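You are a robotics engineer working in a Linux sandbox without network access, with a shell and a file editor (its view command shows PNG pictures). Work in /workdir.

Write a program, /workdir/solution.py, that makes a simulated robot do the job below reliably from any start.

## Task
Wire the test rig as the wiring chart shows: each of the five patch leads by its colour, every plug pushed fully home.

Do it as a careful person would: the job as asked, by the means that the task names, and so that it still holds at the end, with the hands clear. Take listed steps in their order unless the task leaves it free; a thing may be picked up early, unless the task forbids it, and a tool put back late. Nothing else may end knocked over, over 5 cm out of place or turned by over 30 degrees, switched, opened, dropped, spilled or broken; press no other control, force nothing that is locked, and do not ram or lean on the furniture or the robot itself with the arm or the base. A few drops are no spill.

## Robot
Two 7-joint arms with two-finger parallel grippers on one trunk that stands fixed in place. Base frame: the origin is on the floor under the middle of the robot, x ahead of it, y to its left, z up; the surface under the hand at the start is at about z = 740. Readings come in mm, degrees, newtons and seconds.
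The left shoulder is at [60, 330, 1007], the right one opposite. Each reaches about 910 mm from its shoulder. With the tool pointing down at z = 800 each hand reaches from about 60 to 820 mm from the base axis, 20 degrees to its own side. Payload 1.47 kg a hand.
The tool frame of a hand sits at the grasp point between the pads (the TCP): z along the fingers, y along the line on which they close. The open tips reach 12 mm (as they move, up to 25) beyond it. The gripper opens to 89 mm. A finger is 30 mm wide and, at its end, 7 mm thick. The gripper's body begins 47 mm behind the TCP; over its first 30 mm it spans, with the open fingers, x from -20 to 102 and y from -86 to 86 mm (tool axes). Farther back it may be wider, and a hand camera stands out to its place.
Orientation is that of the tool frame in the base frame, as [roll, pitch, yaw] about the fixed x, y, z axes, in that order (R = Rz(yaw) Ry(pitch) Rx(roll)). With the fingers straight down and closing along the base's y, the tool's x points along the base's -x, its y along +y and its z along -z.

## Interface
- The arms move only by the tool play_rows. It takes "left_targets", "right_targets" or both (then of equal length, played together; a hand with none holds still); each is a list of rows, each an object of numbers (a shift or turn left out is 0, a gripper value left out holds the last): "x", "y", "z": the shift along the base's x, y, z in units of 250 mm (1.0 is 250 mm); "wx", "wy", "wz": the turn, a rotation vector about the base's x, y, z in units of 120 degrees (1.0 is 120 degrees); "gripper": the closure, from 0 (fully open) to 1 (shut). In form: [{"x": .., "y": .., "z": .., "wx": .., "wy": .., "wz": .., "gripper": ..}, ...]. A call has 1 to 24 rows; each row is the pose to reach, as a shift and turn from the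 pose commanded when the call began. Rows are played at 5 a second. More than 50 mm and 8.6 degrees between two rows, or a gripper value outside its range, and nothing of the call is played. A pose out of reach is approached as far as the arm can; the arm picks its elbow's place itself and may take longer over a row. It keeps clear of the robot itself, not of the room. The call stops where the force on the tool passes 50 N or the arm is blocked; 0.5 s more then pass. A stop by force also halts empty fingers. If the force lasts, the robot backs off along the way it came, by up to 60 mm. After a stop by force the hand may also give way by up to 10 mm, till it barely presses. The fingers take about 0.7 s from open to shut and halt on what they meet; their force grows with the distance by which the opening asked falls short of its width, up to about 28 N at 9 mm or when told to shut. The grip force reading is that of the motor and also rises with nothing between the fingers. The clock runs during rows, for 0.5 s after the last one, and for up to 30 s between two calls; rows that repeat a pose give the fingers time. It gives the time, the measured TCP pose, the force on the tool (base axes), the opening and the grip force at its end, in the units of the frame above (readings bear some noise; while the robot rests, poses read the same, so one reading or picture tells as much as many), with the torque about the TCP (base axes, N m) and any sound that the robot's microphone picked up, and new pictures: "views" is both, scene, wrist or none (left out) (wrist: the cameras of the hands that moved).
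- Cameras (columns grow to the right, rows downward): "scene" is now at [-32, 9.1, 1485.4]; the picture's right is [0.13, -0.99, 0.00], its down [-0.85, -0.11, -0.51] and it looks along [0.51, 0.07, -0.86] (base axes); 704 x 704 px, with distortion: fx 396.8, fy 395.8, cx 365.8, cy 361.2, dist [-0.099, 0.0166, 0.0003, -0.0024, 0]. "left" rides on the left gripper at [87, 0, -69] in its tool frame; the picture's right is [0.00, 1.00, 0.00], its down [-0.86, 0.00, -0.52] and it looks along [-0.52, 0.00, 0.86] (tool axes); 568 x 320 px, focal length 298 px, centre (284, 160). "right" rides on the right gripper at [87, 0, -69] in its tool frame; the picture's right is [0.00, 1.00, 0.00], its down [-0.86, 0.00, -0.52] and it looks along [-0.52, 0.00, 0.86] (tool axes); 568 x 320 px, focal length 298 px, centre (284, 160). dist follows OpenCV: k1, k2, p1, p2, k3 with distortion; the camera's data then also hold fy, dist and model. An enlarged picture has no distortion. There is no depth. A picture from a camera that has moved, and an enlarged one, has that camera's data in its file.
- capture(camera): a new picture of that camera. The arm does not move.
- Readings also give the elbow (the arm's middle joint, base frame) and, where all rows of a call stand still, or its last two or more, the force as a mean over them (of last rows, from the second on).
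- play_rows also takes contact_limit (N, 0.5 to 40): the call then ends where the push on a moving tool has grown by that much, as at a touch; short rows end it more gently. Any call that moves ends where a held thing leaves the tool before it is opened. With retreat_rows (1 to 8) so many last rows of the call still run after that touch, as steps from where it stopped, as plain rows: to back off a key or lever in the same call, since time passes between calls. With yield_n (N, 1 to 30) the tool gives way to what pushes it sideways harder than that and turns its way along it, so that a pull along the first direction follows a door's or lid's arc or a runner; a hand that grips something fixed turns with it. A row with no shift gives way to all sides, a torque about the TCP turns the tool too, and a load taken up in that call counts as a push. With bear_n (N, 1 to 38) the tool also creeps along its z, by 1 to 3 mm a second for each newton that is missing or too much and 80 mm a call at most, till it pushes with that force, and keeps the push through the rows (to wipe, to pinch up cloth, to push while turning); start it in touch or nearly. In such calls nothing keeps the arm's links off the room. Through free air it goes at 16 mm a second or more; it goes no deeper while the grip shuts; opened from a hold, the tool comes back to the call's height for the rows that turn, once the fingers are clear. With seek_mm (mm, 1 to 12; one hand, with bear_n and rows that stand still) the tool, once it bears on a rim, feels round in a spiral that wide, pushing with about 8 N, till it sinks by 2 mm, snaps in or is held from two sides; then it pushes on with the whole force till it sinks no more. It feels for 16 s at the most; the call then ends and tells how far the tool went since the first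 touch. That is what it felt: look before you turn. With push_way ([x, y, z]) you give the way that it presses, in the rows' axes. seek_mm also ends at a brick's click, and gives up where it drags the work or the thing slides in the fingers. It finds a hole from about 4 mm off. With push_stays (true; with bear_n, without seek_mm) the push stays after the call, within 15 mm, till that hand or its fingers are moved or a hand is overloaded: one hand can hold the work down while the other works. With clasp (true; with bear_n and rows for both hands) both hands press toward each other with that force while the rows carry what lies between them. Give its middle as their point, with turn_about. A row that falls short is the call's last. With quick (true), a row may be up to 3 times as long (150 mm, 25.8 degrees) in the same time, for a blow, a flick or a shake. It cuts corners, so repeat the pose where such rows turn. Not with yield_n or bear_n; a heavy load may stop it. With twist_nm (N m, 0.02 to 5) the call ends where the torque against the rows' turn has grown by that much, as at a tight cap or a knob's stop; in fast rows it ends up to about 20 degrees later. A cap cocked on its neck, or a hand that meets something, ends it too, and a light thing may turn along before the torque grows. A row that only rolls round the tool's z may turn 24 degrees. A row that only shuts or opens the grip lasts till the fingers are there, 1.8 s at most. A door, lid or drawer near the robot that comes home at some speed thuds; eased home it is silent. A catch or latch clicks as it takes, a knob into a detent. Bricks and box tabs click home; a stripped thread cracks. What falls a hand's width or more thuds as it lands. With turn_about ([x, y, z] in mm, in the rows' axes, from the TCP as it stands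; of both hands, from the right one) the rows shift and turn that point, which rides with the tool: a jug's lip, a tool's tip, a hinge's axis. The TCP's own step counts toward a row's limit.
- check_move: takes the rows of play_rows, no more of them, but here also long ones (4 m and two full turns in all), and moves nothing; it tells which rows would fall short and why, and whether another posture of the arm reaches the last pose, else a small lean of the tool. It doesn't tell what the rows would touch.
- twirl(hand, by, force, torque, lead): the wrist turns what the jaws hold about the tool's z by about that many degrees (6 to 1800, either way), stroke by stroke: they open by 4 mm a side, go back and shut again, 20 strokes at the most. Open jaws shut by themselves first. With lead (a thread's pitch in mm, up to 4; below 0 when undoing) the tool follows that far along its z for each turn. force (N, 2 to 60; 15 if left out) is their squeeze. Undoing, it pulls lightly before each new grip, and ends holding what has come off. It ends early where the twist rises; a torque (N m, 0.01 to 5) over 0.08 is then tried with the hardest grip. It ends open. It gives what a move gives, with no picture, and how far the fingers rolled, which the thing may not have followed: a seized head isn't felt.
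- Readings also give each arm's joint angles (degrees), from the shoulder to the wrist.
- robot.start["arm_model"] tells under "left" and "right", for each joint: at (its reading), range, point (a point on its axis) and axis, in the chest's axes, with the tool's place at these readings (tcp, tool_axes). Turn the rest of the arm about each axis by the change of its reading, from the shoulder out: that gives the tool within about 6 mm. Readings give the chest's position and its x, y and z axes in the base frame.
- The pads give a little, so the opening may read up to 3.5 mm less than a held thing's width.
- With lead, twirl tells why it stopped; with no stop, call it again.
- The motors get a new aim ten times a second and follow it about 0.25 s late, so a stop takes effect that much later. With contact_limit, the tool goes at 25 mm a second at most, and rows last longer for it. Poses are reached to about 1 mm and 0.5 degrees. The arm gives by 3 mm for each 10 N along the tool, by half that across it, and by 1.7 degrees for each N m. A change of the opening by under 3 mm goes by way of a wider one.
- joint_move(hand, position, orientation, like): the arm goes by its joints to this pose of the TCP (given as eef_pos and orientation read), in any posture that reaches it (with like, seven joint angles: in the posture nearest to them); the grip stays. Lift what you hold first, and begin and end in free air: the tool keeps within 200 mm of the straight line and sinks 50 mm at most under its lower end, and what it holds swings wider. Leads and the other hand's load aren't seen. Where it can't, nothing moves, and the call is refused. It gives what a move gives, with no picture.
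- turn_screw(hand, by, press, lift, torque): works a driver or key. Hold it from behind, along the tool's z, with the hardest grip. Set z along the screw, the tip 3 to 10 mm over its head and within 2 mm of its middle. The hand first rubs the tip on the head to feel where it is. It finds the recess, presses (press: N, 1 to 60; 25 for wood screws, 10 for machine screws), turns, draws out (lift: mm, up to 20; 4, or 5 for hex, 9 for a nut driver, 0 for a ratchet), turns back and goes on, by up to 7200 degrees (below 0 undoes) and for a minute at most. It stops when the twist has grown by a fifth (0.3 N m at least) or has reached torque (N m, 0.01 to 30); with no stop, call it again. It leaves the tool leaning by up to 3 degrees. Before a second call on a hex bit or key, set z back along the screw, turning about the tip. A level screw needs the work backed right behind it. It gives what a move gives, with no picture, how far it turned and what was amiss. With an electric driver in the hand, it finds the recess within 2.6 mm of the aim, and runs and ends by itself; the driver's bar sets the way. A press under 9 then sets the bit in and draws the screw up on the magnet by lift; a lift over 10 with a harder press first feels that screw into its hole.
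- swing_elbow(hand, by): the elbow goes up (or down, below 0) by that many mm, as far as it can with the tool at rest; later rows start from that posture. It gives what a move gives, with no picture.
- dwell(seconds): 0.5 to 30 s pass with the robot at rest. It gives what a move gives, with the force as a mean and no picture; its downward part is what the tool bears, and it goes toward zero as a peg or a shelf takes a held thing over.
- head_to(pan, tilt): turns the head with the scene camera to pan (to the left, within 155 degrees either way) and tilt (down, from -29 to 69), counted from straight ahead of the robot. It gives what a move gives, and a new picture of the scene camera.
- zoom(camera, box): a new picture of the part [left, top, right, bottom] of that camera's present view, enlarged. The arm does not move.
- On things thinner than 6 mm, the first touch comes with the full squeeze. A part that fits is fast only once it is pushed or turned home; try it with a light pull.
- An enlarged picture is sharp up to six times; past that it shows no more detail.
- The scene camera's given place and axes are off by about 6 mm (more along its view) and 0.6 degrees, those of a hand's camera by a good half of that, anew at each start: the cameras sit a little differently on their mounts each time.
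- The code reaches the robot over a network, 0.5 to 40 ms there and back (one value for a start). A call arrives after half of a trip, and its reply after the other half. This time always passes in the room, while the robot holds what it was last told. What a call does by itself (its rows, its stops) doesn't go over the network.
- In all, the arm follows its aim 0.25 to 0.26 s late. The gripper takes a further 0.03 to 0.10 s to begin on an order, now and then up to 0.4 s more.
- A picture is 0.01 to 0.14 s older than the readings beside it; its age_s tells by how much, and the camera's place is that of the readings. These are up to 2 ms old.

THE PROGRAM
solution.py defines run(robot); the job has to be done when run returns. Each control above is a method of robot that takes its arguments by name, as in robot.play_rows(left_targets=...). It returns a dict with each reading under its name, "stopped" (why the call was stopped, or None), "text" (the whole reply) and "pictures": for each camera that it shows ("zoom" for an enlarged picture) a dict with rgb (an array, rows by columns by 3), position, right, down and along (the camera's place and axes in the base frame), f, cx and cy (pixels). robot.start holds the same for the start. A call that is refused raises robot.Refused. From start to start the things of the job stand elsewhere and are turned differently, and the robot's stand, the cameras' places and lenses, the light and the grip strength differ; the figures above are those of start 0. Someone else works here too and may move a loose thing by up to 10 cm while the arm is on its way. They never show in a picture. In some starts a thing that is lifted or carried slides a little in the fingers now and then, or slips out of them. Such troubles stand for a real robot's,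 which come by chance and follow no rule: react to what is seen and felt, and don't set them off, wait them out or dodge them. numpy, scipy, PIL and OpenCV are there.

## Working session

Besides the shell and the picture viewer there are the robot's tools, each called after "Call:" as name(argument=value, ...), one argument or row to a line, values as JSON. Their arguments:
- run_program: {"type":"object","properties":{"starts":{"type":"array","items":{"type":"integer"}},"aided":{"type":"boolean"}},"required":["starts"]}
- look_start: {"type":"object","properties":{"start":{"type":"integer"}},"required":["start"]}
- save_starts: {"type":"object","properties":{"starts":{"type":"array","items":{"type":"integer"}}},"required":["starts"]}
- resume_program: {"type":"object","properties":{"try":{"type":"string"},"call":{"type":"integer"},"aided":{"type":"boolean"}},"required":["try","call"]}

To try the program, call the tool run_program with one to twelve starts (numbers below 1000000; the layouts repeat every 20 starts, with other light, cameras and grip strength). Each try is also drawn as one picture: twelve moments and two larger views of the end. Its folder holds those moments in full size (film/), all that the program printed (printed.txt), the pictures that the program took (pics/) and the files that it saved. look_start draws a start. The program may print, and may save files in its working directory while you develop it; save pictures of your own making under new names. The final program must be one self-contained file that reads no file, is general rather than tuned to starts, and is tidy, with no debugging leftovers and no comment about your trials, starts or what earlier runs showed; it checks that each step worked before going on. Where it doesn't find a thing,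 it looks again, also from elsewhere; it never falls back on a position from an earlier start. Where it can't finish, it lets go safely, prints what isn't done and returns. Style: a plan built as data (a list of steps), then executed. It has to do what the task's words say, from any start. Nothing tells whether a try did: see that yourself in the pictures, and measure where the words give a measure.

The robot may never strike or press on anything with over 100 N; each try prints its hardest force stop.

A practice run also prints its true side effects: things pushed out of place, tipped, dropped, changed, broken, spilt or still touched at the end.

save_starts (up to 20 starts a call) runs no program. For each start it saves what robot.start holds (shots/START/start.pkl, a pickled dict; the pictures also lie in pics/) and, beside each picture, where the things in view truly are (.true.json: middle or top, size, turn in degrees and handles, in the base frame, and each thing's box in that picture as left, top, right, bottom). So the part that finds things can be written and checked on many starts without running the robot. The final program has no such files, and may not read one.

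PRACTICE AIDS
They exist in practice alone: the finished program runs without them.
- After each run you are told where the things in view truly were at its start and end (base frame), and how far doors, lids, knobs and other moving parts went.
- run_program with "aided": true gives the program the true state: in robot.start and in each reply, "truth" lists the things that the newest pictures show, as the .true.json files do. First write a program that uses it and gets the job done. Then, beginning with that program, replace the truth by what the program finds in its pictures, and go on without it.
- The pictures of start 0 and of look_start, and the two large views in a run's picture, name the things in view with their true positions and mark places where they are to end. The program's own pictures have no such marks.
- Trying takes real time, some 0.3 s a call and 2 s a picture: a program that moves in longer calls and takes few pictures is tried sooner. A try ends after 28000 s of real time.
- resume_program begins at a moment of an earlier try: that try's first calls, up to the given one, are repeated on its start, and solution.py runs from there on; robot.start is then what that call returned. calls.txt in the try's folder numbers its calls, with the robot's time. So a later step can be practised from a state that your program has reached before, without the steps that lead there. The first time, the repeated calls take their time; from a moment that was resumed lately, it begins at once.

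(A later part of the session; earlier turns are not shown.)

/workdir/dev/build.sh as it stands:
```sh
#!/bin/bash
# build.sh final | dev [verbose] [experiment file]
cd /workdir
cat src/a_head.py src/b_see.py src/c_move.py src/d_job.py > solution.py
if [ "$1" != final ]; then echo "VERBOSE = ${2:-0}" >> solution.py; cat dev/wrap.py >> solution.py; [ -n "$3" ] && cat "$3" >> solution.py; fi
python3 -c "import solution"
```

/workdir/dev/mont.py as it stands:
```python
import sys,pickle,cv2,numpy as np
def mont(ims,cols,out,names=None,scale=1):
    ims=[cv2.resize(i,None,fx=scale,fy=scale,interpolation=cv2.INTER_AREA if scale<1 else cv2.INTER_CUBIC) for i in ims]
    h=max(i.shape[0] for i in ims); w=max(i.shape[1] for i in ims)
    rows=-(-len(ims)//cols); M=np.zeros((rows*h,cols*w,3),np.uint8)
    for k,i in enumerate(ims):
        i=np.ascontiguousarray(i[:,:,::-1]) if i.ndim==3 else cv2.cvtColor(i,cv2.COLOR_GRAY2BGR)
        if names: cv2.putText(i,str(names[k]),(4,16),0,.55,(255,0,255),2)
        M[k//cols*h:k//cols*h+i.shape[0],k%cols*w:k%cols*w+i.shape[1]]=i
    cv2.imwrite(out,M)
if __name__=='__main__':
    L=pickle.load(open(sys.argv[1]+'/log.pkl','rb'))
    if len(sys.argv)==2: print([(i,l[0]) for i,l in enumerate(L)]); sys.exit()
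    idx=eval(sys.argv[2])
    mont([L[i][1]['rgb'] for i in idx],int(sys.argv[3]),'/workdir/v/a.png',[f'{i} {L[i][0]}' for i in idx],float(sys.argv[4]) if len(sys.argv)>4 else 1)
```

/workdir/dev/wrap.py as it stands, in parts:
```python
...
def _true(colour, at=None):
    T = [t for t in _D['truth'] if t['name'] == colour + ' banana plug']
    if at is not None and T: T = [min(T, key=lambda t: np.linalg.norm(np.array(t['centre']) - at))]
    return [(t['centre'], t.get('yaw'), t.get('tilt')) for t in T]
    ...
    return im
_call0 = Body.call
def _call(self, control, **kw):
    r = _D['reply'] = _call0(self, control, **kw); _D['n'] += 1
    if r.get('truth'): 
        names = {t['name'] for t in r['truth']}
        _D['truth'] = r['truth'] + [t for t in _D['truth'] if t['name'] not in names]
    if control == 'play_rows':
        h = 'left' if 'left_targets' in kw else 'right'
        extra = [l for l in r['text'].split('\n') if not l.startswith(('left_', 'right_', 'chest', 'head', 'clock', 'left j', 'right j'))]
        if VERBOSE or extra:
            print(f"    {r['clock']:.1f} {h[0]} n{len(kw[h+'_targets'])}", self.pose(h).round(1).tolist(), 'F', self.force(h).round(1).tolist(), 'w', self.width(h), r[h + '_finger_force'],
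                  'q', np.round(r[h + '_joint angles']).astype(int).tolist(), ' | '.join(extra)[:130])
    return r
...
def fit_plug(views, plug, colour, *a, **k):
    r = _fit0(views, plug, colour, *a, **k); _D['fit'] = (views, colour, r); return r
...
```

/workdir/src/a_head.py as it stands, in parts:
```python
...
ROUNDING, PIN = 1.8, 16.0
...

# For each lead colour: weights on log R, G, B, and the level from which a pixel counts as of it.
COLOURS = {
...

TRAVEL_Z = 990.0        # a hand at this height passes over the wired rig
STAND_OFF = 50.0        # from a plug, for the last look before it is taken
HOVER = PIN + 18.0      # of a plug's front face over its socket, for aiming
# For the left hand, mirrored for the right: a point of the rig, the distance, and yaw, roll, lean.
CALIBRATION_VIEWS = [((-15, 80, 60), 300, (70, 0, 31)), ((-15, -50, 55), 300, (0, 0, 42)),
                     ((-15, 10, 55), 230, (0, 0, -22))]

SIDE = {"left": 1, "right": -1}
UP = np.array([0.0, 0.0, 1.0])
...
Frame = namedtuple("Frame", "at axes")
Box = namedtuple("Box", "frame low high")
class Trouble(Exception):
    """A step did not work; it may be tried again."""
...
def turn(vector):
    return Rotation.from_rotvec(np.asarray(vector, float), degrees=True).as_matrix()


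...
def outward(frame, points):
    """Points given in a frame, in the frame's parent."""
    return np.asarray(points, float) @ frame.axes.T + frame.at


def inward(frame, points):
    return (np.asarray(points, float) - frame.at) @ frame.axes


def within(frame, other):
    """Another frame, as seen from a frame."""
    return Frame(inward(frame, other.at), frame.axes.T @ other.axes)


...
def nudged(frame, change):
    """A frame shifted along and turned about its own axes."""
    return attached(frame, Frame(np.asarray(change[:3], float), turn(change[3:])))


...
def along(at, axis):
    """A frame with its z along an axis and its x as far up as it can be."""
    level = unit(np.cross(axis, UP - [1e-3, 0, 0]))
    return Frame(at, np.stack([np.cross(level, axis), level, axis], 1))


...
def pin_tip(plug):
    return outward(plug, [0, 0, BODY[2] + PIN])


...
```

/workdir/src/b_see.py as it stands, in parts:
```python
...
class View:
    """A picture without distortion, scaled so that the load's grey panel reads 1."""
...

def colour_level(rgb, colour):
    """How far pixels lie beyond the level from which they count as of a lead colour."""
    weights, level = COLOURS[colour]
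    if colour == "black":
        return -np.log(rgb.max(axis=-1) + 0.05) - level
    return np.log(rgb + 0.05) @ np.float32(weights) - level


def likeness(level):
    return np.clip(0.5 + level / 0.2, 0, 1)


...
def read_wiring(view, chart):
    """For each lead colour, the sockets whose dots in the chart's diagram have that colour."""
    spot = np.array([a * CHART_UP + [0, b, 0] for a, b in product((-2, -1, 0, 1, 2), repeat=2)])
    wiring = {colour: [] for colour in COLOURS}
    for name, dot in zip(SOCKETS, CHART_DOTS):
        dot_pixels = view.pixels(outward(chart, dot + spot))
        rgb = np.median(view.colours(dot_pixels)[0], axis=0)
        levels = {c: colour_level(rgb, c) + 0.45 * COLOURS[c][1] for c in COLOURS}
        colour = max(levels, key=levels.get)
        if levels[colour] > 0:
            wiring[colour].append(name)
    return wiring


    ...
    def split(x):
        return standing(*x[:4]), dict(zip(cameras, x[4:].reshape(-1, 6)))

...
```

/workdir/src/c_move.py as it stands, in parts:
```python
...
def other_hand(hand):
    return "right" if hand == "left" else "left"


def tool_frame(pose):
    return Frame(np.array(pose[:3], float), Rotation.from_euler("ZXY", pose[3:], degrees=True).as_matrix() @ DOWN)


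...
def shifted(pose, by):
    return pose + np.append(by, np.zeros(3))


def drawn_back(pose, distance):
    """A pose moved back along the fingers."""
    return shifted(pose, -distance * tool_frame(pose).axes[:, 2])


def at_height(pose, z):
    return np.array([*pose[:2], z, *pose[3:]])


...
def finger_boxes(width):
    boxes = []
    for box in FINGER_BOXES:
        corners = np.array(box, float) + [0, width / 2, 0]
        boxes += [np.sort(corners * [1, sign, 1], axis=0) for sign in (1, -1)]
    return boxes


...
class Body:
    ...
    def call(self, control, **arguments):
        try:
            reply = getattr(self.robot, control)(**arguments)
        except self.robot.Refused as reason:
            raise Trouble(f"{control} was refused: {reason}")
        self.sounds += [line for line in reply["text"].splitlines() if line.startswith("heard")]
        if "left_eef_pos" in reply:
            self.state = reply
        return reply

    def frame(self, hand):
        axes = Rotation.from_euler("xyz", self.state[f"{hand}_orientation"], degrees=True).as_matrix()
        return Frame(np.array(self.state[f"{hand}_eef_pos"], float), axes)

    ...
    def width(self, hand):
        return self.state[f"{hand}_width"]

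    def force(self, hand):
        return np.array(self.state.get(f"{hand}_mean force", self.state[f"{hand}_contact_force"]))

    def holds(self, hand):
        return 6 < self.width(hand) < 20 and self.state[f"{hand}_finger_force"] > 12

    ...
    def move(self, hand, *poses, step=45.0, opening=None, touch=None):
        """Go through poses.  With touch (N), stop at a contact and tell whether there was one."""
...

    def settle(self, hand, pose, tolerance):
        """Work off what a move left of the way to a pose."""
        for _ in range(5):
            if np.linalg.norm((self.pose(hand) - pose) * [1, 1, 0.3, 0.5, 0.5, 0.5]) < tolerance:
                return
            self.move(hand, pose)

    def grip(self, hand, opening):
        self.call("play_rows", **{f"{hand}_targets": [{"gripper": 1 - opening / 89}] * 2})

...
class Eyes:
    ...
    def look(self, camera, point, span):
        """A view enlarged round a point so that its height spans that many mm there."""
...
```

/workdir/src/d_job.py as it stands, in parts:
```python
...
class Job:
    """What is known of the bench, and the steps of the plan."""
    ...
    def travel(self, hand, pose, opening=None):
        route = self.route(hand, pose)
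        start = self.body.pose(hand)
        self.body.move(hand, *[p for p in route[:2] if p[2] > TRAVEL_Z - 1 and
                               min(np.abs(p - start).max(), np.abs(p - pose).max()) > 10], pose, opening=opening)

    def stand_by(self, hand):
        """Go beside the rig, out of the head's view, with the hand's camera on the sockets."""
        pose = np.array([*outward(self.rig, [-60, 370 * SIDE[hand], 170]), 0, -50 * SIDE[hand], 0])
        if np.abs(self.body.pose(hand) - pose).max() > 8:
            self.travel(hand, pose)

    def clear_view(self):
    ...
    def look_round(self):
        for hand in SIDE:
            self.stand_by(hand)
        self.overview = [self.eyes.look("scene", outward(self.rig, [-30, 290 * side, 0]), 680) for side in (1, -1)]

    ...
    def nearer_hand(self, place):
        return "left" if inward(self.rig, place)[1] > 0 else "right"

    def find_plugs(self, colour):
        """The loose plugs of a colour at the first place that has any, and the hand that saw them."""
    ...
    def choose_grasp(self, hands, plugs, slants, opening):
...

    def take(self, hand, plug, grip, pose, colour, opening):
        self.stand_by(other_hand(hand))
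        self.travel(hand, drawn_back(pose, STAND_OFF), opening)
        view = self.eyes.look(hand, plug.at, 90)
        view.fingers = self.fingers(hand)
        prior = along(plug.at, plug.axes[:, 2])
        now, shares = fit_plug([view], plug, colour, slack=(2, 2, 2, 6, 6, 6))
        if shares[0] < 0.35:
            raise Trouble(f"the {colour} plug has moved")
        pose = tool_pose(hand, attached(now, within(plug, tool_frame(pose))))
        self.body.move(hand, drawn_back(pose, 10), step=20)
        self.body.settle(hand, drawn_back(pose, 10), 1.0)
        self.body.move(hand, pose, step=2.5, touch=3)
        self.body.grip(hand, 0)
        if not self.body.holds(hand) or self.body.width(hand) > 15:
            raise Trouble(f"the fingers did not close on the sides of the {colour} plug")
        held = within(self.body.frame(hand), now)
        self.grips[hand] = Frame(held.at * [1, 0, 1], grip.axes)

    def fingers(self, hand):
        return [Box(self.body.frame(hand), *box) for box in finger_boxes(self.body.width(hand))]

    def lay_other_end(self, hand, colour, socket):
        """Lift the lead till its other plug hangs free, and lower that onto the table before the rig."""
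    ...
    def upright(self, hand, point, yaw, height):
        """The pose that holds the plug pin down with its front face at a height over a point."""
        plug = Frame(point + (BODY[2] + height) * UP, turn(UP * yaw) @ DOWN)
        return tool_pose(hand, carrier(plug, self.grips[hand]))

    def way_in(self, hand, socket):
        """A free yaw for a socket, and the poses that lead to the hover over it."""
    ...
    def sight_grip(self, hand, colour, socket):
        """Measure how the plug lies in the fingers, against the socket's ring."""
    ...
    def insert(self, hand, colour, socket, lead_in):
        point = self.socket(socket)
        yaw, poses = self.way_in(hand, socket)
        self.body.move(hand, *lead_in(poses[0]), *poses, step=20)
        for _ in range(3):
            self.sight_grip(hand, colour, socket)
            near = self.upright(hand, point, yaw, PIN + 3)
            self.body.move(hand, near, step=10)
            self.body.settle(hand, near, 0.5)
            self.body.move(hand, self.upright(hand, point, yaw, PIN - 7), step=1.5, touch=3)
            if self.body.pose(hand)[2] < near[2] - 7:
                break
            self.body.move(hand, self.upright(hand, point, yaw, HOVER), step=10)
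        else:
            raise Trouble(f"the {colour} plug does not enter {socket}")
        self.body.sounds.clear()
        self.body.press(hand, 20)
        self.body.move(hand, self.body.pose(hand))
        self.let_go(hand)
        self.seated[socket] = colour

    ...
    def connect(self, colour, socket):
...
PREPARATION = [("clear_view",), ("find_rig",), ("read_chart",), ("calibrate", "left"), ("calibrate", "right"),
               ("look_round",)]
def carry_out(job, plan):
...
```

View /workdir/runs/007_start0/fits0.png

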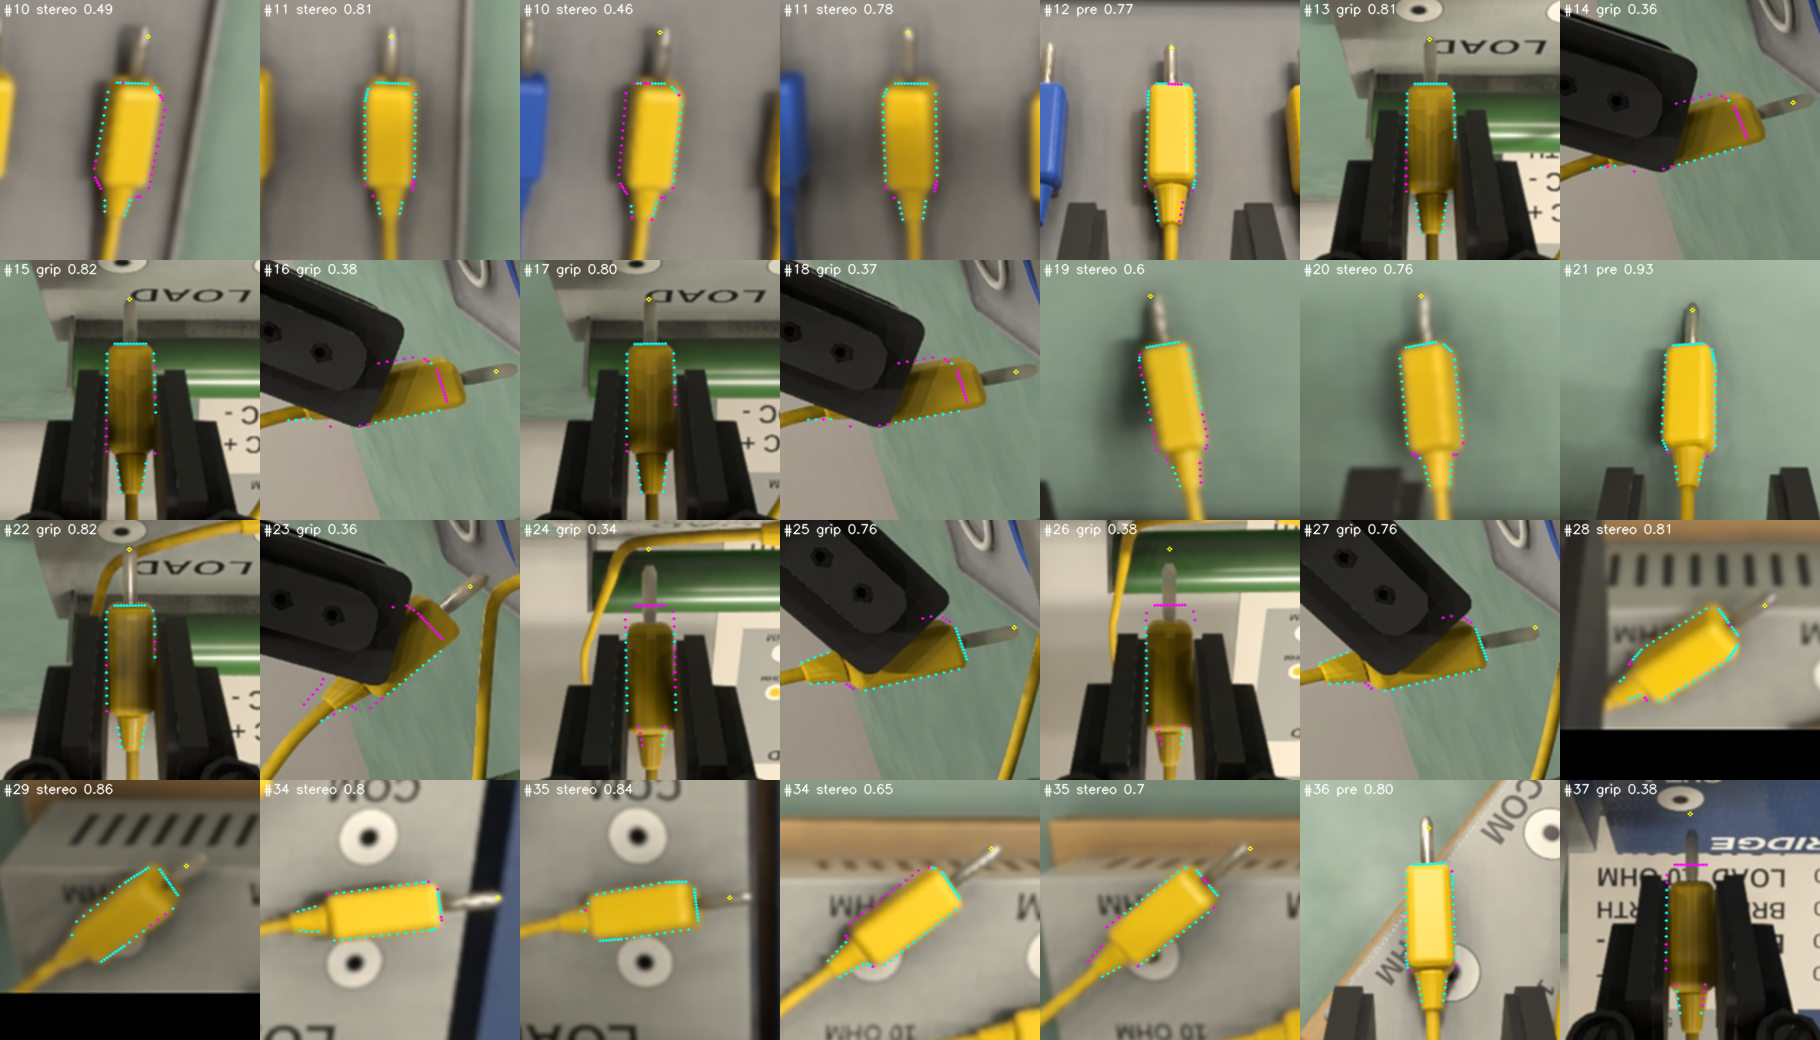

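```bash
cd /workdir; python3 - <<'EOF'
a=open('/workdir/src/a_head.py').read()
i=a.index('CALIBRATION_VIEWS ='); j=a.index('SIDE = {')
a=a[:i]+'''CALIBRATION_VIEWS = [((-15, 110, 60), 270, (70, 0, 25)), ((-15, 70, 60), 250, (0, 0, 12)),
                     ((-15, 10, 55), 210, (0, 0, -25))]
EASY_POSTURE = [40, -40, -35, 135, -25, 90, -150]

'''+a[j:]
i=a.index('# For each lead colour: weights'); j=a.index('TRAVEL_Z')
a=a[:i]+'''# For each lead colour but black: weights on log R, G, B, and the level that each sum has to pass.
HUES = {
    "red": [((1, -1, 0), 0.70)],
    "green": [((-0.5, 1, -0.5), 0.40), ((-1, 1, 0), 0.25)],
    "yellow": [((0, 1, -1), 1.00), ((1, -1, 0), -0.15)],
    "blue": [((-0.25, -0.75, 1), 0.62)],
}
BLACK_LEVEL = 0.85
COLOURS = [*HUES, "black"]

'''+a[j:]
open('/workdir/src/a_head.py','w').write(a)
b=open('src/b_see.py').read()
i=b.index('def colour_level'); j=b.index('def likeness')
b=b[:i]+'''def colour_level(rgb, colour, strictness=1.0):
    """How far pixels lie beyond the level from which they count as of a lead colour."""
    if colour == "black":
        return -np.log(rgb.max(axis=-1) + 0.05) - strictness * BLACK_LEVEL
    logs = np.log(rgb + 0.05)
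    return np.min([logs @ np.float32(weights) - strictness * level for weights, level in HUES[colour]], axis=0)


'''+b[j:]
b=b.replace("{c: colour_level(rgb, c) + 0.45 * COLOURS[c][1] for c in COLOURS}","{colour: colour_level(rgb, colour, 0.55) for colour in COLOURS}")
open('src/b_see.py','w').write(b)

c=open('src/c_move.py').read()
i=c.index('    def settle'); j=c.index('    def grip(')
c=c[:i]+'''    def settle(self, hand, local, target, tolerance):
        """Work off what a move left of the way, till a point of the tool is at a target."""
        for _ in range(5):
            miss = target - outward(self.frame(hand), local)
            if np.linalg.norm(miss * [1, 1, 0.4]) < tolerance:
                return
            self.move(hand, shifted(self.pose(hand), 0.7 * miss))

    def unwind(self, hand, pose):
        """Go through free air to a pose, in a posture far from the joints' ends."""
        frame = tool_frame(pose)
        self.call("joint_move", hand=hand, position=frame.at.tolist(), like=EASY_POSTURE,
                  orientation=Rotation.from_matrix(frame.axes).as_euler("xyz", degrees=True).tolist())

'''+c[j:]
open('src/c_move.py','w').write(c)

d=open('src/d_job.py').read()
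d=d.replace('''        if np.abs(self.body.pose(hand) - pose).max() > 8:
            self.travel(hand, pose)
''','''        if np.abs(self.body.pose(hand) - pose).max() > 8:
            self.travel(hand, pose)
''')
d=d.replace('''"left" if inward(self.rig, place)[1] > 0''','''"left" if place[1] > 0''')
i=d.index('    def take('); j=d.index('    def fingers(')
d=d[:i]+'''    def take(self, hand, plug, grip, pose, colour, opening):
        self.stand_by(other_hand(hand))
        self.travel(hand, drawn_back(pose, STAND_OFF), opening)
        view = self.eyes.look(hand, plug.at, 90)
        view.fingers = self.fingers(hand)
        now, shares = fit_plug([view], plug, colour, slack=(1.5, 1.5, 1.5, 4, 4, 4))
        if shares[0] < 0.35:
            raise Trouble(f"the {colour} plug has moved")
        before, after = (along(frame.at, frame.axes[:, 2]) for frame in (plug, now))
        pose = shifted(pose, now.at - plug.at)
        near = drawn_back(pose, 8)
        self.body.move(hand, near, step=20)
        self.body.settle(hand, grip.at, outward(tool_frame(near), grip.at), 1.0)
        self.body.move(hand, shifted(self.body.pose(hand), (pose - near)[:3]), step=2.5, touch=3)
        self.body.grip(hand, 0)
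        if not self.body.holds(hand) or self.body.width(hand) > 15:
            raise Trouble(f"the fingers did not close on the sides of the {colour} plug")
        held = within(self.body.frame(hand), now)
        self.grips[hand] = Frame(held.at * [1, 0, 1], grip.axes)

'''+d[j:]
d=d.replace('''            self.body.settle(hand, near, 0.5)
            self.body.move(hand, self.upright(hand, point, yaw, PIN - 7), step=1.5, touch=3)
''','''            self.body.settle(hand, pin_tip(self.grips[hand]), point + 3 * UP, 0.5)
            self.body.move(hand, shifted(self.body.pose(hand), -10 * UP), step=1.5, touch=3)
''')
open('src/d_job.py','w').write(d)
w=open('dev/wrap.py').read()
w=w.replace('''    if control == 'play_rows':
        h = 'left' if 'left_targets' in kw else 'right'
''','''    if control in ('play_rows', 'joint_move'):
        h = kw.get('hand') or ('left' if 'left_targets' in kw else 'right')
''').replace("n{len(kw[h+'_targets'])}","n{len(kw.get(h+'_targets',[]))}").replace("'left j', 'right j'))]","'left j', 'right j', 'stops so'))]")
w=w.replace("' | '.join(extra)[:130])","'el', round(r[h + '_elbow'][2]), ' | '.join(extra).replace('the force on the tool changed by as much as was asked','touch').split('; the commanded')[0][:170])")
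open('dev/wrap.py','w').write(w)
EOF
cat > dev/e1.py <<'EOF'
def experiment(robot):
    job = Job(robot); b = job.body
    carry_out(job, PREPARATION[:-1]); job.look_round()
    colour, socket = 'red', 'SUPPLY +'
    hand, plugs = job.find_plugs(colour)
    job.take(*job.choose_grasp([hand], plugs, (60,), 24), colour, 24)
    job.lay_other_end(hand, colour, socket)
    point = job.socket(socket)
    yaw, poses = job.way_in(hand, socket)
    b.move(hand, *poses, step=20)
    job.sight_grip(hand, colour, socket)
    for off in ((0,0),(1,0),(-1,0),(0,1),(0,-1),(2,0),(-2,0),(0,2),(0,-2),(3,0),(-3,0),(0,3),(0,-3)):
        p = point + [*off, 0]
        b.move(hand, job.upright(hand, p, yaw, PIN + 3), step=10)
        tip = pin_tip(job.grips[hand])
        b.settle(hand, tip, p + 3 * UP, 0.4); t0 = outward(b.frame(hand), tip) - point
        b.move(hand, shifted(b.pose(hand), -10 * UP), step=1.5, touch=3)
        print('OFF', off, t0.round(1), (outward(b.frame(hand), tip) - point).round(1), b.force(hand), _true(colour, point))
        b.move(hand, shifted(b.pose(hand), 12 * UP), step=5)
    b.move(hand, job.upright(hand, point, yaw, HOVER))
    job.insert(hand, colour, socket, lambda g: [])
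    b.move(hand, at_height(b.pose(hand), TRAVEL_Z))
    b.unwind(hand, np.array([300, 350, 1060, 0, 0, 0]))
    job.connect(colour, 'BRIDGE DC +')
    job.look_round()
EOF
dev/build.sh dev 1 dev/e1.py
```

```text
(no output)
```

Call:
run_program(
  starts=[0],
  aided=true,
)

```text
start 0: the program ran to its end; ended at 176 s after 161 calls; force stops 0; side effects: red patch b is still touched; picture: runs/008_start0/film.png
truly, at the start (base frame, mm): red patch lead middle [458.0, 471.0, 748.0]; red banana plug middle [352.0, 485.0, 751.0], turned -87.0 degrees; red banana plug middle [354.0, 445.0, 751.0], turned -87.0 degrees; black patch lead middle [462.0, 394.0, 748.0]; black banana plug middle [356.0, 409.0, 751.0], turned -87.0 degrees; black banana plug middle [358.0, 369.0, 751.0], turned -87.0 degrees; green patch lead middle [466.0, 319.0, 748.0]; green banana plug middle [360.0, 333.0, 751.0], turned -87.0 degrees; green banana plug middle [362.0, 293.0, 751.0], turned -87.0 degrees; yellow patch lead middle [424.0, -240.0, 748.0]; yellow banana plug middle [321.0, -213.0, 751.0], turned -94.0 degrees; yellow banana plug middle [319.0, -253.0, 751.0], turned -94.0 degrees; blue patch lead middle [420.0, -316.0, 748.0]; blue banana plug middle [316.0, -289.0, 751.0], turned -94.0 degrees; blue banana plug middle [314.0, -329.0, 751.0], turned -94.0 degrees; test rig middle [470.0, 40.0, 783.0], turned -90.0 degrees
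truly, at the end (base frame, mm): red patch lead middle [450.0, 149.0, 843.0]; red banana plug middle [458.0, 212.0, 827.0], turned -89.0 degrees; red banana plug middle [328.0, 124.0, 760.0], turned -66.0 degrees; black patch lead middle [459.0, 391.0, 748.0]; black banana plug middle [352.0, 406.0, 751.0], turned -87.0 degrees; black banana plug middle [355.0, 365.0, 751.0], turned -87.0 degrees; green patch lead middle [464.0, 315.0, 748.0]; green banana plug middle [358.0, 329.0, 751.0], turned -88.0 degrees; green banana plug middle [361.0, 290.0, 751.0], turned -87.0 degrees; yellow patch lead middle [424.0, -240.0, 748.0]; yellow banana plug middle [321.0, -213.0, 751.0], turned -94.0 degrees; yellow banana plug middle [319.0, -253.0, 751.0], turned -94.0 degrees; blue patch lead middle [420.0, -316.0, 748.0]; blue banana plug middle [316.0, -289.0, 751.0], turned -94.0 degrees; blue banana plug middle [314.0, -329.0, 751.0], turned -94.0 degrees; test rig middle [470.0, 40.0, 783.0], turned -90.0 degrees
, 0.5, 0.0] w 24.0 0.0 q [48, -50, -20, 162, -53, 44, -116] el 1234 
    165.1 l n0 [299.8, 349.9, 1060.2, 0.1, -0.1, -0.3] F [0.1, 0.1, 0.4] w 24.0 0.1 q [42, -57, -26, 139, -22, 94, -156] el 1210 
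165.1 call 147 == connect ('red', 'BRIDGE DC +') cpu 14
    166.4 l n4 [273.9, 200.9, 990.8, -0.2, 0.5, 10.4] F [0.0, 0.3, -0.1] w 24.0 0.1 q [52, -40, -20, 144, -6, 83, -141] el 1264 
    167.6 l n3 [277.3, 73.3, 990.2, -0.2, -0.1, 9.9] F [0.3, 0.4, 0.9] w 24.0 0.1 q [60, -22, -13, 133, 3, 75, -133] el 1298 
  stereo #21 red [330.0, 122.0, 760.0] true [([458.0, 212.0, 827.0], -89.0, 1), ([328.0, 125.0, 760.0], -66.0, 47)]
     found c[329.6, 124.4, 758.7] psi 5 tilt 44.2 roll 1 [0.79, 0.85]
    171.1 l n6 [343.1, 124.4, 833.6, 5.2, -0.3, 14.2] F [0.1, -0.3, 0.9] w 30.0 0.0 q [54, -2, -23, 142, 10, 52, -150] el 1302 
    172.3 l n3 [333.7, 125.8, 792.8, 4.5, 0.3, 14.3] F [0.8, 0.8, -0.6] w 30.0 0.1 q [54, 3, -22, 145, 14, 45, -154] el 1296 
    173.1 l n1 [333.0, 124.6, 793.6, 4.6, 0.2, 14.2] F [0.4, -0.2, 0.4] w 30.0 0.0 q [54, 3, -22, 145, 14, 45, -153] el 1296 
    174.4 l n4 [330.7, 124.8, 786.0, 4.5, 0.3, 14.2] F [1.5, 0.2, 0.3] w 30.0 0.0 q [54, 4, -21, 145, 14, 44, -154] el 1294 
    175.9 l n2 [330.7, 124.6, 785.9, 4.5, -0.1, 14.2] F [0.1, 0.2, 0.1] w 17.8 28.4 q [54, 4, -21, 145, 15, 43, -154] el 1296 
  take left pose [331.0, 125.0, 786.0, 5.0, -0.0, 14.0] refit c[329.3, 124.3, 759.2] psi 6 tilt 45.2 roll 8 [0.75] true [([328.0, 124.0, 760.0], -66.0, 47)] nominal [-6.7  0.  23.9] held False w 17.8
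  after BRIDGE DC + [492.4  87.8 795.3] [([458.0, 212.0, 827.0], -89.0, 1), ([328.0, 124.0, 760.0], -66.0, 47)]
Traceback (most recent call last):
  File "solution.py", line 1101, in run
    try: (globals().get('experiment') or _run0)(robot)
         ~~~~~~~~~~~~~~~~~~~~~~~~~~~~~~~~~~~~~~^^^^^^^
  File "solution.py", line 1132, in experiment
    job.connect(colour, 'BRIDGE DC +')
    ~~~~~~~~~~~^^^^^^^^^^^^^^^^^^^^^^^
  File "solution.py", line 1078, in f
    try: r = f0(self, *a, **k)
             ~~^^^^^^^^^^^^^^^
  File "solution.py", line 967, in connect
    self.take(*choice, colour, opening)
    ~~~~~~~~~^^^^^^^^^^^^^^^^^^^^^^^^^^
  File "solution.py", line 1078, in f
    try: r = f0(self, *a, **k)
             ~~^^^^^^^^^^^^^^^
  File "solution.py", line 872, in take
    raise Trouble(f"the fingers did not close on the sides of the {colour} plug")
<run_path>.Trouble: the fingers did not close on the sides of the red plug

calls 157 pictures 24 cpu 16
```

```bash
cd /workdir; f=runs/008_start0/printed.txt; grep -n "OFF" $f | head -1; sed -n '1,45p' $f | cut -c1-330; grep OFF $f; awk '/OFF \(0, -3\)/{p=1} p' $f | head -22 | cut -c1-250
```

```text
44:OFF (0, 0) [ 0.5 -0.6  2.8] [-0.2 -0.6 -4.1] [-1.1 -1.  -0.3] [([458.0, 212.0, 838.0], -90.0, 1)]
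    1.4 l n4 [331.8, 449.5, 1062.7, -0.1, -0.1, -0.2] F [-0.4, 0.2, -0.9] w 88.9 0.1 q [46, -57, -41, 130, -34, 98, -165] el 1199 
    4.7 r n10 [329.4, -448.4, 1060.9, -0.0, 0.0, 0.0] F [-0.3, -0.8, -0.3] w 88.8 0.1 q [36, -51, -38, 132, -28, 93, -171] el 1221 
4.7 call 2 == find_rig () cpu 2
  rig [465.5  44.3 740.6] 0.29 {'scene': [0.0, 3.66, 7.0, -0.45, 0.31, -0.2], 'right': [0.0, 0.0, 0.0, 0.0, 0.0, 0.0], 'left': [0.0, 0.0, 0.0, 0.0, 0.0, 0.0]} [('scene', 12)] {'scene': [174.0, 165.0, 146.0], 'right': [150.0, 150.0, 150.0], 'left': [150.0, 150.0, 150.0]}
8.1 call 6 == read_chart () cpu 3
  chart [594. 144. 741.] -0.7 {'SUPPLY +': 'red', 'BRIDGE DC +': 'red', 'SUPPLY EARTH': 'green', 'BRIDGE EARTH': 'green', 'BRIDGE OUT A': 'yellow', 'LOAD 10 OHM': 'yellow', 'BRIDGE OUT B': 'blue', 'LOAD COM': 'blue', 'SUPPLY -': 'black', 'BRIDGE DC -': 'black'}
8.1 call 8 == calibrate ('left',) cpu 4
    12.1 l n12 [454.5, 176.3, 965.0, 70.3, 0.2, 24.8] F [0.9, 0.6, 0.4] w 88.9 0.1 q [59, -9, -48, 126, 20, 65, -107] el 1302 
    15.0 l n11 [439.8, 111.6, 952.4, -0.5, -0.3, 12.4] F [0.9, 0.0, 0.6] w 88.9 0.1 q [65, 4, -39, 114, 8, 74, -158] el 1294 
    16.8 l n5 [384.4, 53.5, 887.7, 0.5, -0.1, -25.2] F [0.5, 0.3, 0.5] w 88.9 0.1 q [69, -11, -24, 147, -45, 32, -98] el 1303 
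    20.5 l n15 [404.0, 413.4, 909.7, -0.4, -50.3, -0.2] F [-0.6, 1.5, -0.1] w 88.9 0.1 q [65, -93, -82, 128, -39, 86, -165] el 999 
  rig [470.   40.5 739.9] -0.02 {'scene': [1.13, 1.74, 10.01, -0.37, 0.51, 0.06], 'right': [0.0, 0.0, 0.0, 0.0, 0.0, 0.0], 'left': [-0.91, 2.77, -4.49, 0.02, 0.0, 0.2]} [('scene', 12), ('left', 5), ('left', 8), ('left', 6), ('left', 10)] {'scene': [174.0, 165.0, 146.0], 'right': [150.0, 150.0, 150.0], 'left': [170.0, 169.0, 154.
20.5 call 16 == calibrate ('right',) cpu 5
    24.0 r n12 [461.2, -88.6, 968.1, -69.9, 0.1, 25.1] F [-0.2, 0.4, -0.4] w 88.8 0.0 q [52, -1, -32, 120, 28, 63, -103] el 1301 
    27.7 r n11 [444.5, -30.2, 949.9, 0.1, -0.3, 11.8] F [-0.9, -0.3, 1.0] w 88.8 0.1 q [54, 13, -21, 104, 11, 75, -151] el 1280 
    29.6 r n5 [388.9, 30.0, 884.8, -0.1, 0.0, -24.7] F [-0.8, -0.9, -0.5] w 88.8 0.0 q [67, 2, -14, 134, -36, 34, -99] el 1297 
    33.5 r n15 [409.7, -326.5, 909.1, 0.1, 50.4, -0.3] F [0.2, -0.5, 0.0] w 88.8 0.1 q [67, -82, -84, 140, -33, 68, -164] el 1049 
  rig [470.3  39.8 740.3] -0.05 {'scene': [1.43, 1.48, 9.88, -0.36, 0.54, 0.08], 'right': [-1.45, -1.14, -1.06, 0.23, 0.19, -0.02], 'left': [-1.72, 3.24, -4.63, 0.04, 0.03, 0.21]} [('scene', 12), ('left', 5), ('left', 8), ('left', 6), ('left', 10), ('right', 6), ('right', 9), ('right', 7), ('right', 12)] {'scene': [174.0, 165.0,
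33.5 call 24 == look_round () cpu 6
    38.8 l n10 [297.8, 524.9, 989.3, 0.0, 0.0, 9.8] F [-0.4, 0.7, 0.7] w 88.9 0.1 q [54, -71, -55, 131, -49, 111, -164] el 1131 
    40.0 l n3 [300.0, 393.7, 989.0, -0.1, 0.4, 9.9] F [-0.4, 0.6, -0.7] w 88.9 0.1 q [60, -66, -47, 140, -38, 104, -147] el 1156 
  stereo #14 red [355.0, 445.0, 752.0] true [([352.0, 485.0, 751.0], -87.0, 90), ([354.0, 445.0, 751.0], -87.0, 90)]
     found c[353.8, 485.7, 749.4] psi 3 tilt 89.7 roll -7 [0.56, 0.81]
     found c[356.0, 445.4, 749.2] psi 2 tilt 89.0 roll -4 [0.53, 0.71]
    46.0 l n12 [415.6, 487.7, 793.6, 3.1, -0.3, 60.0] F [-0.1, 0.1, 0.2] w 24.5 0.0 q [122, -73, -115, 81, -48, 126, -158] el 1072 
    47.3 l n3 [382.6, 488.8, 773.1, 2.7, 0.3, 59.4] F [3.0, -0.4, 5.8] w 24.5 0.4 q [116, -73, -114, 91, -49, 122, -156] el 1075 
    48.0 l n1 [379.3, 487.5, 773.0, 2.7, 0.4, 59.4] F [1.7, 0.2, 6.8] w 24.5 0.3 q [116, -73, -114, 92, -49, 122, -155] el 1072 
    48.7 l n1 [379.2, 487.4, 772.8, 2.6, 0.5, 59.4] F [3.0, 1.8, 6.8] w 24.5 0.6 q [116, -73, -114, 92, -49, 122, -155] el 1072 
    49.8 l n4 [378.6, 487.0, 773.2, 2.7, 0.4, 59.7] F [-0.7, 0.2, 6.3] w 24.5 0.0 q [116, -73, -114, 92, -49, 122, -155] el 1072 stopped in row 3 (left hand): touch
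    51.1 l n2 [379.7, 486.3, 772.7, 2.7, 0.4, 60.0] F [-0.9, 1.4, 6.2] w 13.1 27.8 q [116, -73, -114, 92, -49, 122, -155] el 1072 
  take left pose [374.0, 487.0, 767.0, 3.0, -0.0, 60.0] refit c[352.1, 485.4, 749.9] psi 3 tilt 89.8 roll -1 [0.87] true [([347.0, 485.0, 751.0], -88.0, 90)] nominal [-6.7  0.  23.9] held [-7.4  0.  32.8] w 13.1
    56.5 l n24 [303.7, 294.5, 1057.3, -0.2, -0.3, -0.5] F [-1.2, -0.6, -0.2] w 13.1 27.6 q [67, -62, -32, 138, -29, 98, -134] el 1183 
    59.2 l n11 [254.8, 121.9, 1061.6, -0.1, 0.0, -0.0] F [-0.0, -0.2, -0.1] w 13.1 27.8 q [79, -42, -22, 134, -14, 86, -117] el 1255 
    61.9 l n11 [254.9, 122.5, 940.0, -0.1, 0.0, -0.0] F [0.6, 0.0, -0.2] w 13.1 26.9 q [77, -41, -27, 153, -19, 66, -116] el 1261 
    64.9 l n12 [435.8, 211.8, 889.0, 0.0, 0.1, -29.8] F [-0.7, -0.2, -0.5] w 13.1 28.1 q [53, -25, -39, 158, -66, 24, -109] el 1287 
  grip #17 c[456.2, 211.5, 857.5] psi 3 tilt 2.8 roll 3 [0.81 0.67] true [([456.0, 212.0, 856.0], -90.0, 3)] held [-3.6 -0.3 34.9] slant 57.4 anchors [[0.3, 0.1, 0.0], [0.3, -0.0, -0.0]]
    66.7 l n2 [436.4, 211.3, 876.1, 0.5, 0.3, -32.5] F [-0.8, 0.0, -0.6] w 13.1 28.5 q [50, -21, -37, 159, -76, 19, -98] el 1297 
    67.5 l n1 [437.3, 211.5, 876.6, 0.5, 0.3, -32.4] F [0.0, 0.7, 0.4] w 13.1 27.7 q [50, -21, -37, 159, -76, 20, -99] el 1297 
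    68.2 l n1 [436.1, 212.5, 876.7, 0.5, 0.3, -32.4] F [0.1, 0.2, -0.6] w 13.1 28.0 q [50, -21, -37, 159, -76, 20, -99] el 1294 
    68.9 l n1 [437.3, 212.5, 877.7, 0.5, 0.3, -32.4] F [0.2, 0.0, -0.4] w 13.1 27.6 q [50, -21, -37, 159, -75, 20, -100] el 1294 
    69.6 l n1 [436.1, 211.1, 877.6, 0.5, 0.3, -32.5] F [0.6, -0.3, -0.4] w 13.1 27.5 q [50, -21, -37, 159, -75, 20, -99] el 1294 
    70.3 l n1 [437.3, 211.1, 876.6, 0.5, 0.3, -32.4] F [0.3, 1.3, -0.1] w 13.1 28.2 q [50, -20, -37, 159, -76, 19, -99] el 1295 
    72.3 l n7 [436.6, 211.1, 869.7, 0.5, 0.3, -32.4] F [-1.1, -1.0, -0.3] w 13.1 27.6 q [50, -19, -37, 158, -78, 18, -96] el 1298 stopped in row 7 (left hand): touch
OFF (0, 0) [ 0.5 -0.6  2.8] [-0.2 -0.6 -4.1] [-1.1 -1.  -0.3] [([458.0, 212.0, 838.0], -90.0, 1)]
    73.4 l n3 [436.9, 210.6, 881.6, 0.5, 0.3, -32.5] F [0.9, -0.1, 0.1] w 13.1 27.9 q [50, -22, -36, 159, -74, 20, -101] el 1292 
OFF (0, 0) [ 0.5 -0.6  2.8] [-0.2 -0.6 -4.1] [-1.1 -1.  -0.3] [([458.0, 212.0, 838.0], -90.0, 1)]
OFF (1, 0) [1.1 0.3 3. ] [ 1.4  0.  -3.3] [ 1.  -0.7 -1.1] [([459.0, 212.0, 839.0], -89.0, 3)]
OFF (-1, 0) [-0.8  0.1  3.3] [-0.9  0.   0.8] [-0.4  0.7  0.7] [([457.0, 212.0, 843.0], -90.0, 2)]
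OFF (0, 1) [-0.1  0.8  3.5] [ 0.7  0.5 -2.3] [-0.3 -1.  -0.7] [([459.0, 212.0, 840.0], -90.0, 2)]
OFF (0, -1) [ 0.6 -1.8  2.6] [ 0.6 -0.8 -0.5] [-0.1  0.4  0. ] [([459.0, 211.0, 842.0], -90.0, 2)]
OFF (2, 0) [2.  0.  2.4] [ 2.  -0.4 -0.4] [-0.6  0.9 -0.5] [([460.0, 212.0, 842.0], -90.0, 2)]
OFF (-2, 0) [-1.7  0.   3.7] [-1.9 -0.1  1.4] [ 0.  -0.4  1.1] [([456.0, 212.0, 843.0], -90.0, 4)]
OFF (0, 2) [-0.4  2.2  3.5] [-0.4  2.2  1.1] [-0.6 -0.4  0.6] [([457.0, 214.0, 843.0], -89.0, 4)]
OFF (0, -2) [-0.6 -1.8  2.9] [ 0.5 -1.9  1.5] [ 0.7 -1.2  0.9] [([458.0, 210.0, 843.0], -89.0, 5)]
OFF (3, 0) [ 3.2 -0.3  3.2] [ 2.8 -0.1 -3.4] [ 1.3 -1.4 -0.3] [([460.0, 212.0, 838.0], -89.0, 5)]
OFF (-3, 0) [-3.1 -0.6  3.6] [-3.3 -1.1  1.4] [-0.7 -0.2  1.3] [([454.0, 211.0, 843.0], -89.0, 4)]
OFF (0, 3) [-0.5  2.8  2.6] [-0.3  2.8  1.3] [0.  0.2 1. ] [([457.0, 215.0, 843.0], -90.0, 5)]
OFF (0, -3) [ 0.8 -2.6  2.9] [ 0.8 -3.   1.3] [-0.5  0.2  0.8] [([458.0, 209.0, 843.0], -89.0, 5)]
OFF (0, -3) [ 0.8 -2.6  2.9] [ 0.8 -3.   1.3] [-0.5  0.2  0.8] [([458.0, 209.0, 843.0], -89.0, 5)]
    145.7 l n3 [437.6, 209.1, 886.0, 0.7, 0.1, -32.6] F [-1.5, 1.2, -0.3] w 12.9 28.3 q [46, -22, -32, 159, -71, 20, -102] el 1296 
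    146.4 l n1 [435.8, 211.9, 891.3, 0.6, 0.2, -32.6] F [-1.1, 0.3, 0.3] w 12.9 28.1 q [46, -24, -32, 159, -70, 21, -104] el 1293 
    148.6 l n8 [437.9, 211.8, 892.2, 0.7, 0.2, -32.6] F [0.4, -0.9, -0.2] w 12.9 27.9 q [46, -23, -32, 159, -69, 20, -105] el 1296 
  grip #19 c[458.9, 211.8, 861.2] psi 9 tilt 4.8 roll 9 [0.84 0.68] true [([458.0, 212.0, 860.0], -89.0, 5)] held [-2.8 -0.3 35.1] slant 52.6 anchors [[0.3, 0.2, -0.0], [0.7, 0.2, -0.0]]
    150.1 l n2 [434.4, 211.7, 876.7, 1.1, 1.0, -37.3] F [-0.4, -0.7, -0.1] w 12.9 28.4 q [41, -19, -27, 160, -88, 17, -85] el 1298 
    150.9 l n1 [434.5, 211.1, 875.3, 1.1, 1.1, -37.3] F [-1.2, 0.0, 0.8] w 12.9 27.7 q [41, -19, -27, 159, -89, 17, -84] el 1301 
    151.7 l n1 [434.4, 211.4, 875.3, 1.1, 1.0, -37.3] F [-0.1, 0.8, 1.3] w 12.9 27.5 q [41, -19, -27, 159, -89, 17, -84] el 1298 
    152.4 l n1 [435.6, 210.5, 875.3, 1.1, 1.0, -37.3] F [0.2, 0.0, -0.1] w 12.9 27.9 q [41, -19, -27, 159, -89, 17, -84] el 1299 
    153.1 l n1 [435.5, 210.6, 875.2, 1.1, 1.0, -37.3] F [0.2, 0.2, -0.1] w 12.9 28.0 q [41, -19, -27, 159, -89, 17, -84] el 1301 
    153.8 l n1 [435.5, 211.7, 875.2, 1.2, 1.0, -37.3] F [-0.4, -0.3, -0.6] w 12.9 27.9 q [41, -19, -27, 159, -89, 17, -84] el 1300 
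    155.8 l n7 [434.9, 210.6, 868.1, 1.2, 1.0, -37.3] F [0.0, 0.3, -1.3] w 12.9 27.9 q [41, -17, -27, 159, -92, 16, -80] el 1303 stopped in row 7 (left hand): touch
    157.9 l n8 [436.9, 210.5, 855.4, 1.3, 0.9, -38.4] F [-3.7, 1.3, 12.3] w 12.9 28.2 q [41, -13, -28, 157, -102, 16, -69] el 1304 heard: snap
    158.6 l n1 [436.9, 210.5, 855.4, 1.3, 0.9, -38.4] F [-5.4, 2.8, 17.9] w 12.9 27.4 q [41, -13, -28, 157, -102, 16, -69] el 1304 
    160.6 l n2 [436.2, 210.9, 855.3, 1.3, 0.9, -38.4] F [-0.0, -0.1, 0.0] w 24.0 0.1 q [41, -14, -27, 158, -102, 16, -69] el 1303 
    162.1 l n5 [397.3, 210.5, 894.2, 0.9, 0.9, -37.5] F [0.0, -0.4, 0.6] w 24.0 0.0 q [40, -33, -23, 167, -78, 24, -94] el 1276 
    163.4 l n3 [395.4, 209.4, 991.2, 0.8, 0.8, -37.5] F [-0.9, 0.5, 0.0] w 24.0 0.0 q [48, -50, -20, 162, -53, 44, -116] el 1234 
    165.1 l n0 [299.8, 349.9, 1060.2, 0.1, -0.1, -0.3] F [0.1, 0.1, 0.4] w 24.0 0.1 q [42, -57, -26, 139, -22, 94, -156] el 1210 
165.1 call 147 == connect ('red', 'BRIDGE DC +') cpu 14
    166.4 l n4 [273.9, 200.9, 990.8, -0.2, 0.5, 10.4] F [0.0, 0.3, -0.1] w 24.0 0.1 q [52, -40, -20, 144, -6, 83, -141] el 1264 
    167.6 l n3 [277.3, 73.3, 990.2, -0.2, -0.1, 9.9] F [0.3, 0.4, 0.9] w 24.0 0.1 q [60, -22, -13, 133, 3, 75, -133] el 1298 
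  stereo #21 red [330.0, 122.0, 760.0] true [([458.0, 212.0, 827.0], -89.0, 1), ([328.0, 125.0, 760.0], -66.0, 47)]
```

View /workdir/runs/008_start0/fits0.png

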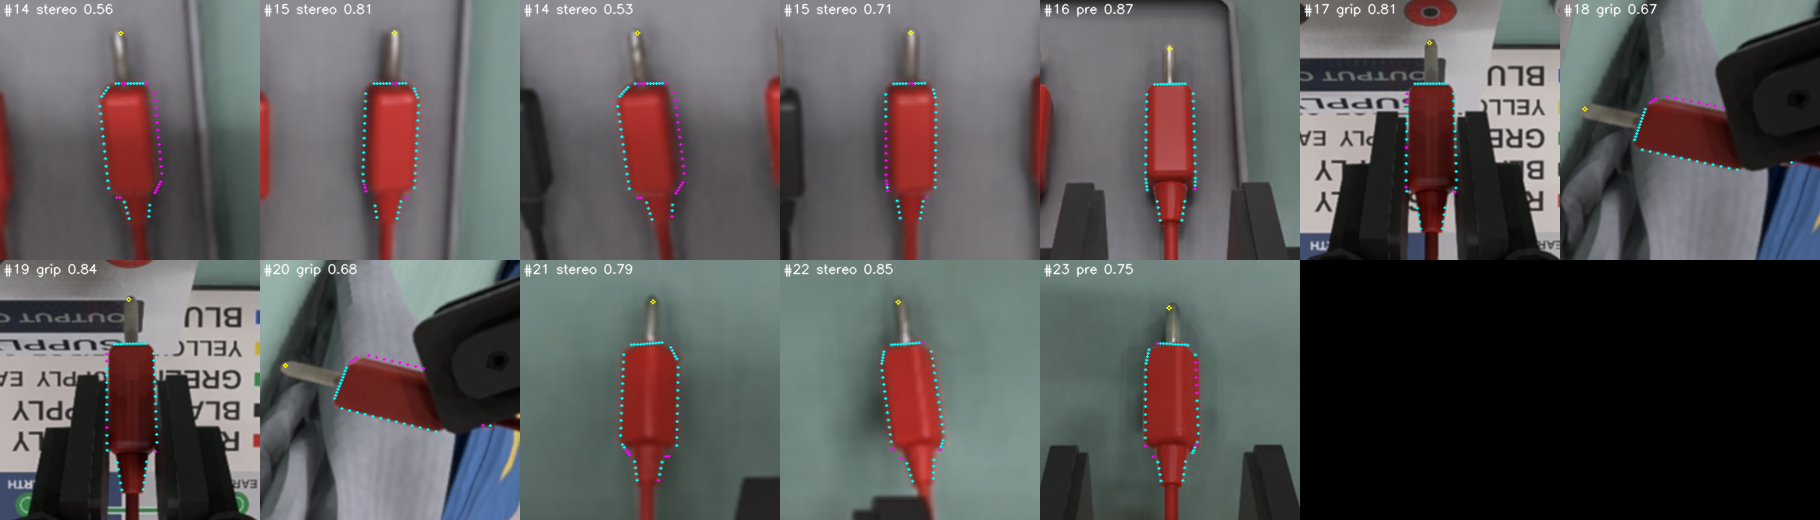

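```bash
cd /workdir; cat > dev/viz.py <<'EOF'
import sys,pickle,time; sys.path.insert(0,'/workdir/dev')
from mont import mont
for f in ('src/a_head','src/b_see','src/c_move','src/d_job'): exec(open(f'/workdir/{f}.py').read(),globals())
_w=open('/workdir/dev/wrap.py').read(); exec(_w[:_w.index('_call0 =')],globals())
desc,overlay=_desc,_overlay
def load(run): return pickle.load(open(f'/workdir/runs/{run}/log.pkl','rb'))
def toolf(s,h): return Frame(np.array(s[h+'_eef_pos']),Rotation.from_euler('xyz',s[h+'_orientation'],degrees=True).as_matrix())
def V(L,i,hand=None):
    c,p,s,m=L[i]; v=View(p,m['error'],m['grey']); v.index=i
    if hand: v.fingers=[Box(toolf(s,hand),*b) for b in finger_boxes(s[hand+'_width'])]
    return v
EOF
cat > dev/t4.py <<'EOF'
import viz
from viz import *
L=load('008_start0')
def start(c,psi,tilt,roll=0):
    e=turn(UP*psi)@[-np.sin(np.radians(tilt)),0,-np.cos(np.radians(tilt))]
    return nudged(along(np.array(c,float)-3*e,e),[0,0,0,0,0,roll])
sets=[([V(L,14),V(L,15),V(L,16,'left')],start([352,485,751],3,90)),([V(L,14),V(L,15)],start([354,445,751],3,90)),
([V(L,17,'left'),V(L,18,'left')],start([456,212,857],0,3)),([V(L,19,'left'),V(L,20,'left')],start([458,212,861],0,5)),
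([V(L,21),V(L,22),V(L,23,'left')],start([329,124,760],5,46,27)),([V(L,21),V(L,22),V(L,23,'left')],start([329,124,760],5,46,-27))]
def ev(h,l,r,show=False):
    viz.BODY=np.array([h,h,l]); viz.ROUNDING=r; tot=[];ims=[]
    for vs,p in sets:
        q,sh=fit_plug(vs,p,'red'); tot.append(sh.mean())
        if show: print(desc(q),sh.round(2)); ims+=[overlay(v,q,'red',size=360,mm=34) for v in vs]
    if show: mont(ims,5,'v/a.png')
    return np.mean(tot[:4]+[max(tot[4:])])
R=sorted(((ev(h,l,r),h,l,r) for h in (6.1,6.3,6.5,6.7) for l in (14.5,14.75,15,15.25) for r in (1.8,2.4,3,3.6)),reverse=True)
for r in R[:8]: print(np.round(r,3))
ev(*R[0][1:],show=True)
EOF
python3 dev/t4.py
```

```text
[ 0.893  6.1   14.5    2.4  ]
[ 0.889  6.1   14.75   2.4  ]
[ 0.888  6.3   14.5    3.6  ]
[ 0.888  6.3   15.25   3.6  ]
[ 0.888  6.3   14.75   3.   ]
[ 0.887  6.3   15.     3.6  ]
[ 0.887  6.1   15.     3.   ]
[ 0.883  6.1   14.5    1.8  ]
c[352.4, 485.1, 751.9] psi 4 tilt 93.9 roll 3 [0.85 0.84 0.96]
c[354.4, 445.4, 751.7] psi 3 tilt 92.9 roll -3 [0.85 0.87]
c[456.3, 211.5, 856.5] psi -0 tilt 3.4 roll 2 [0.96 0.79]
c[458.8, 212.0, 860.3] psi -1 tilt 4.7 roll -2 [0.96 0.88]
c[328.4, 124.5, 759.7] psi 4 tilt 48.4 roll -30 [0.92 0.92 0.92]
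c[328.4, 124.5, 759.8] psi 4 tilt 48.4 roll -28 [0.92 0.92 0.91]
```

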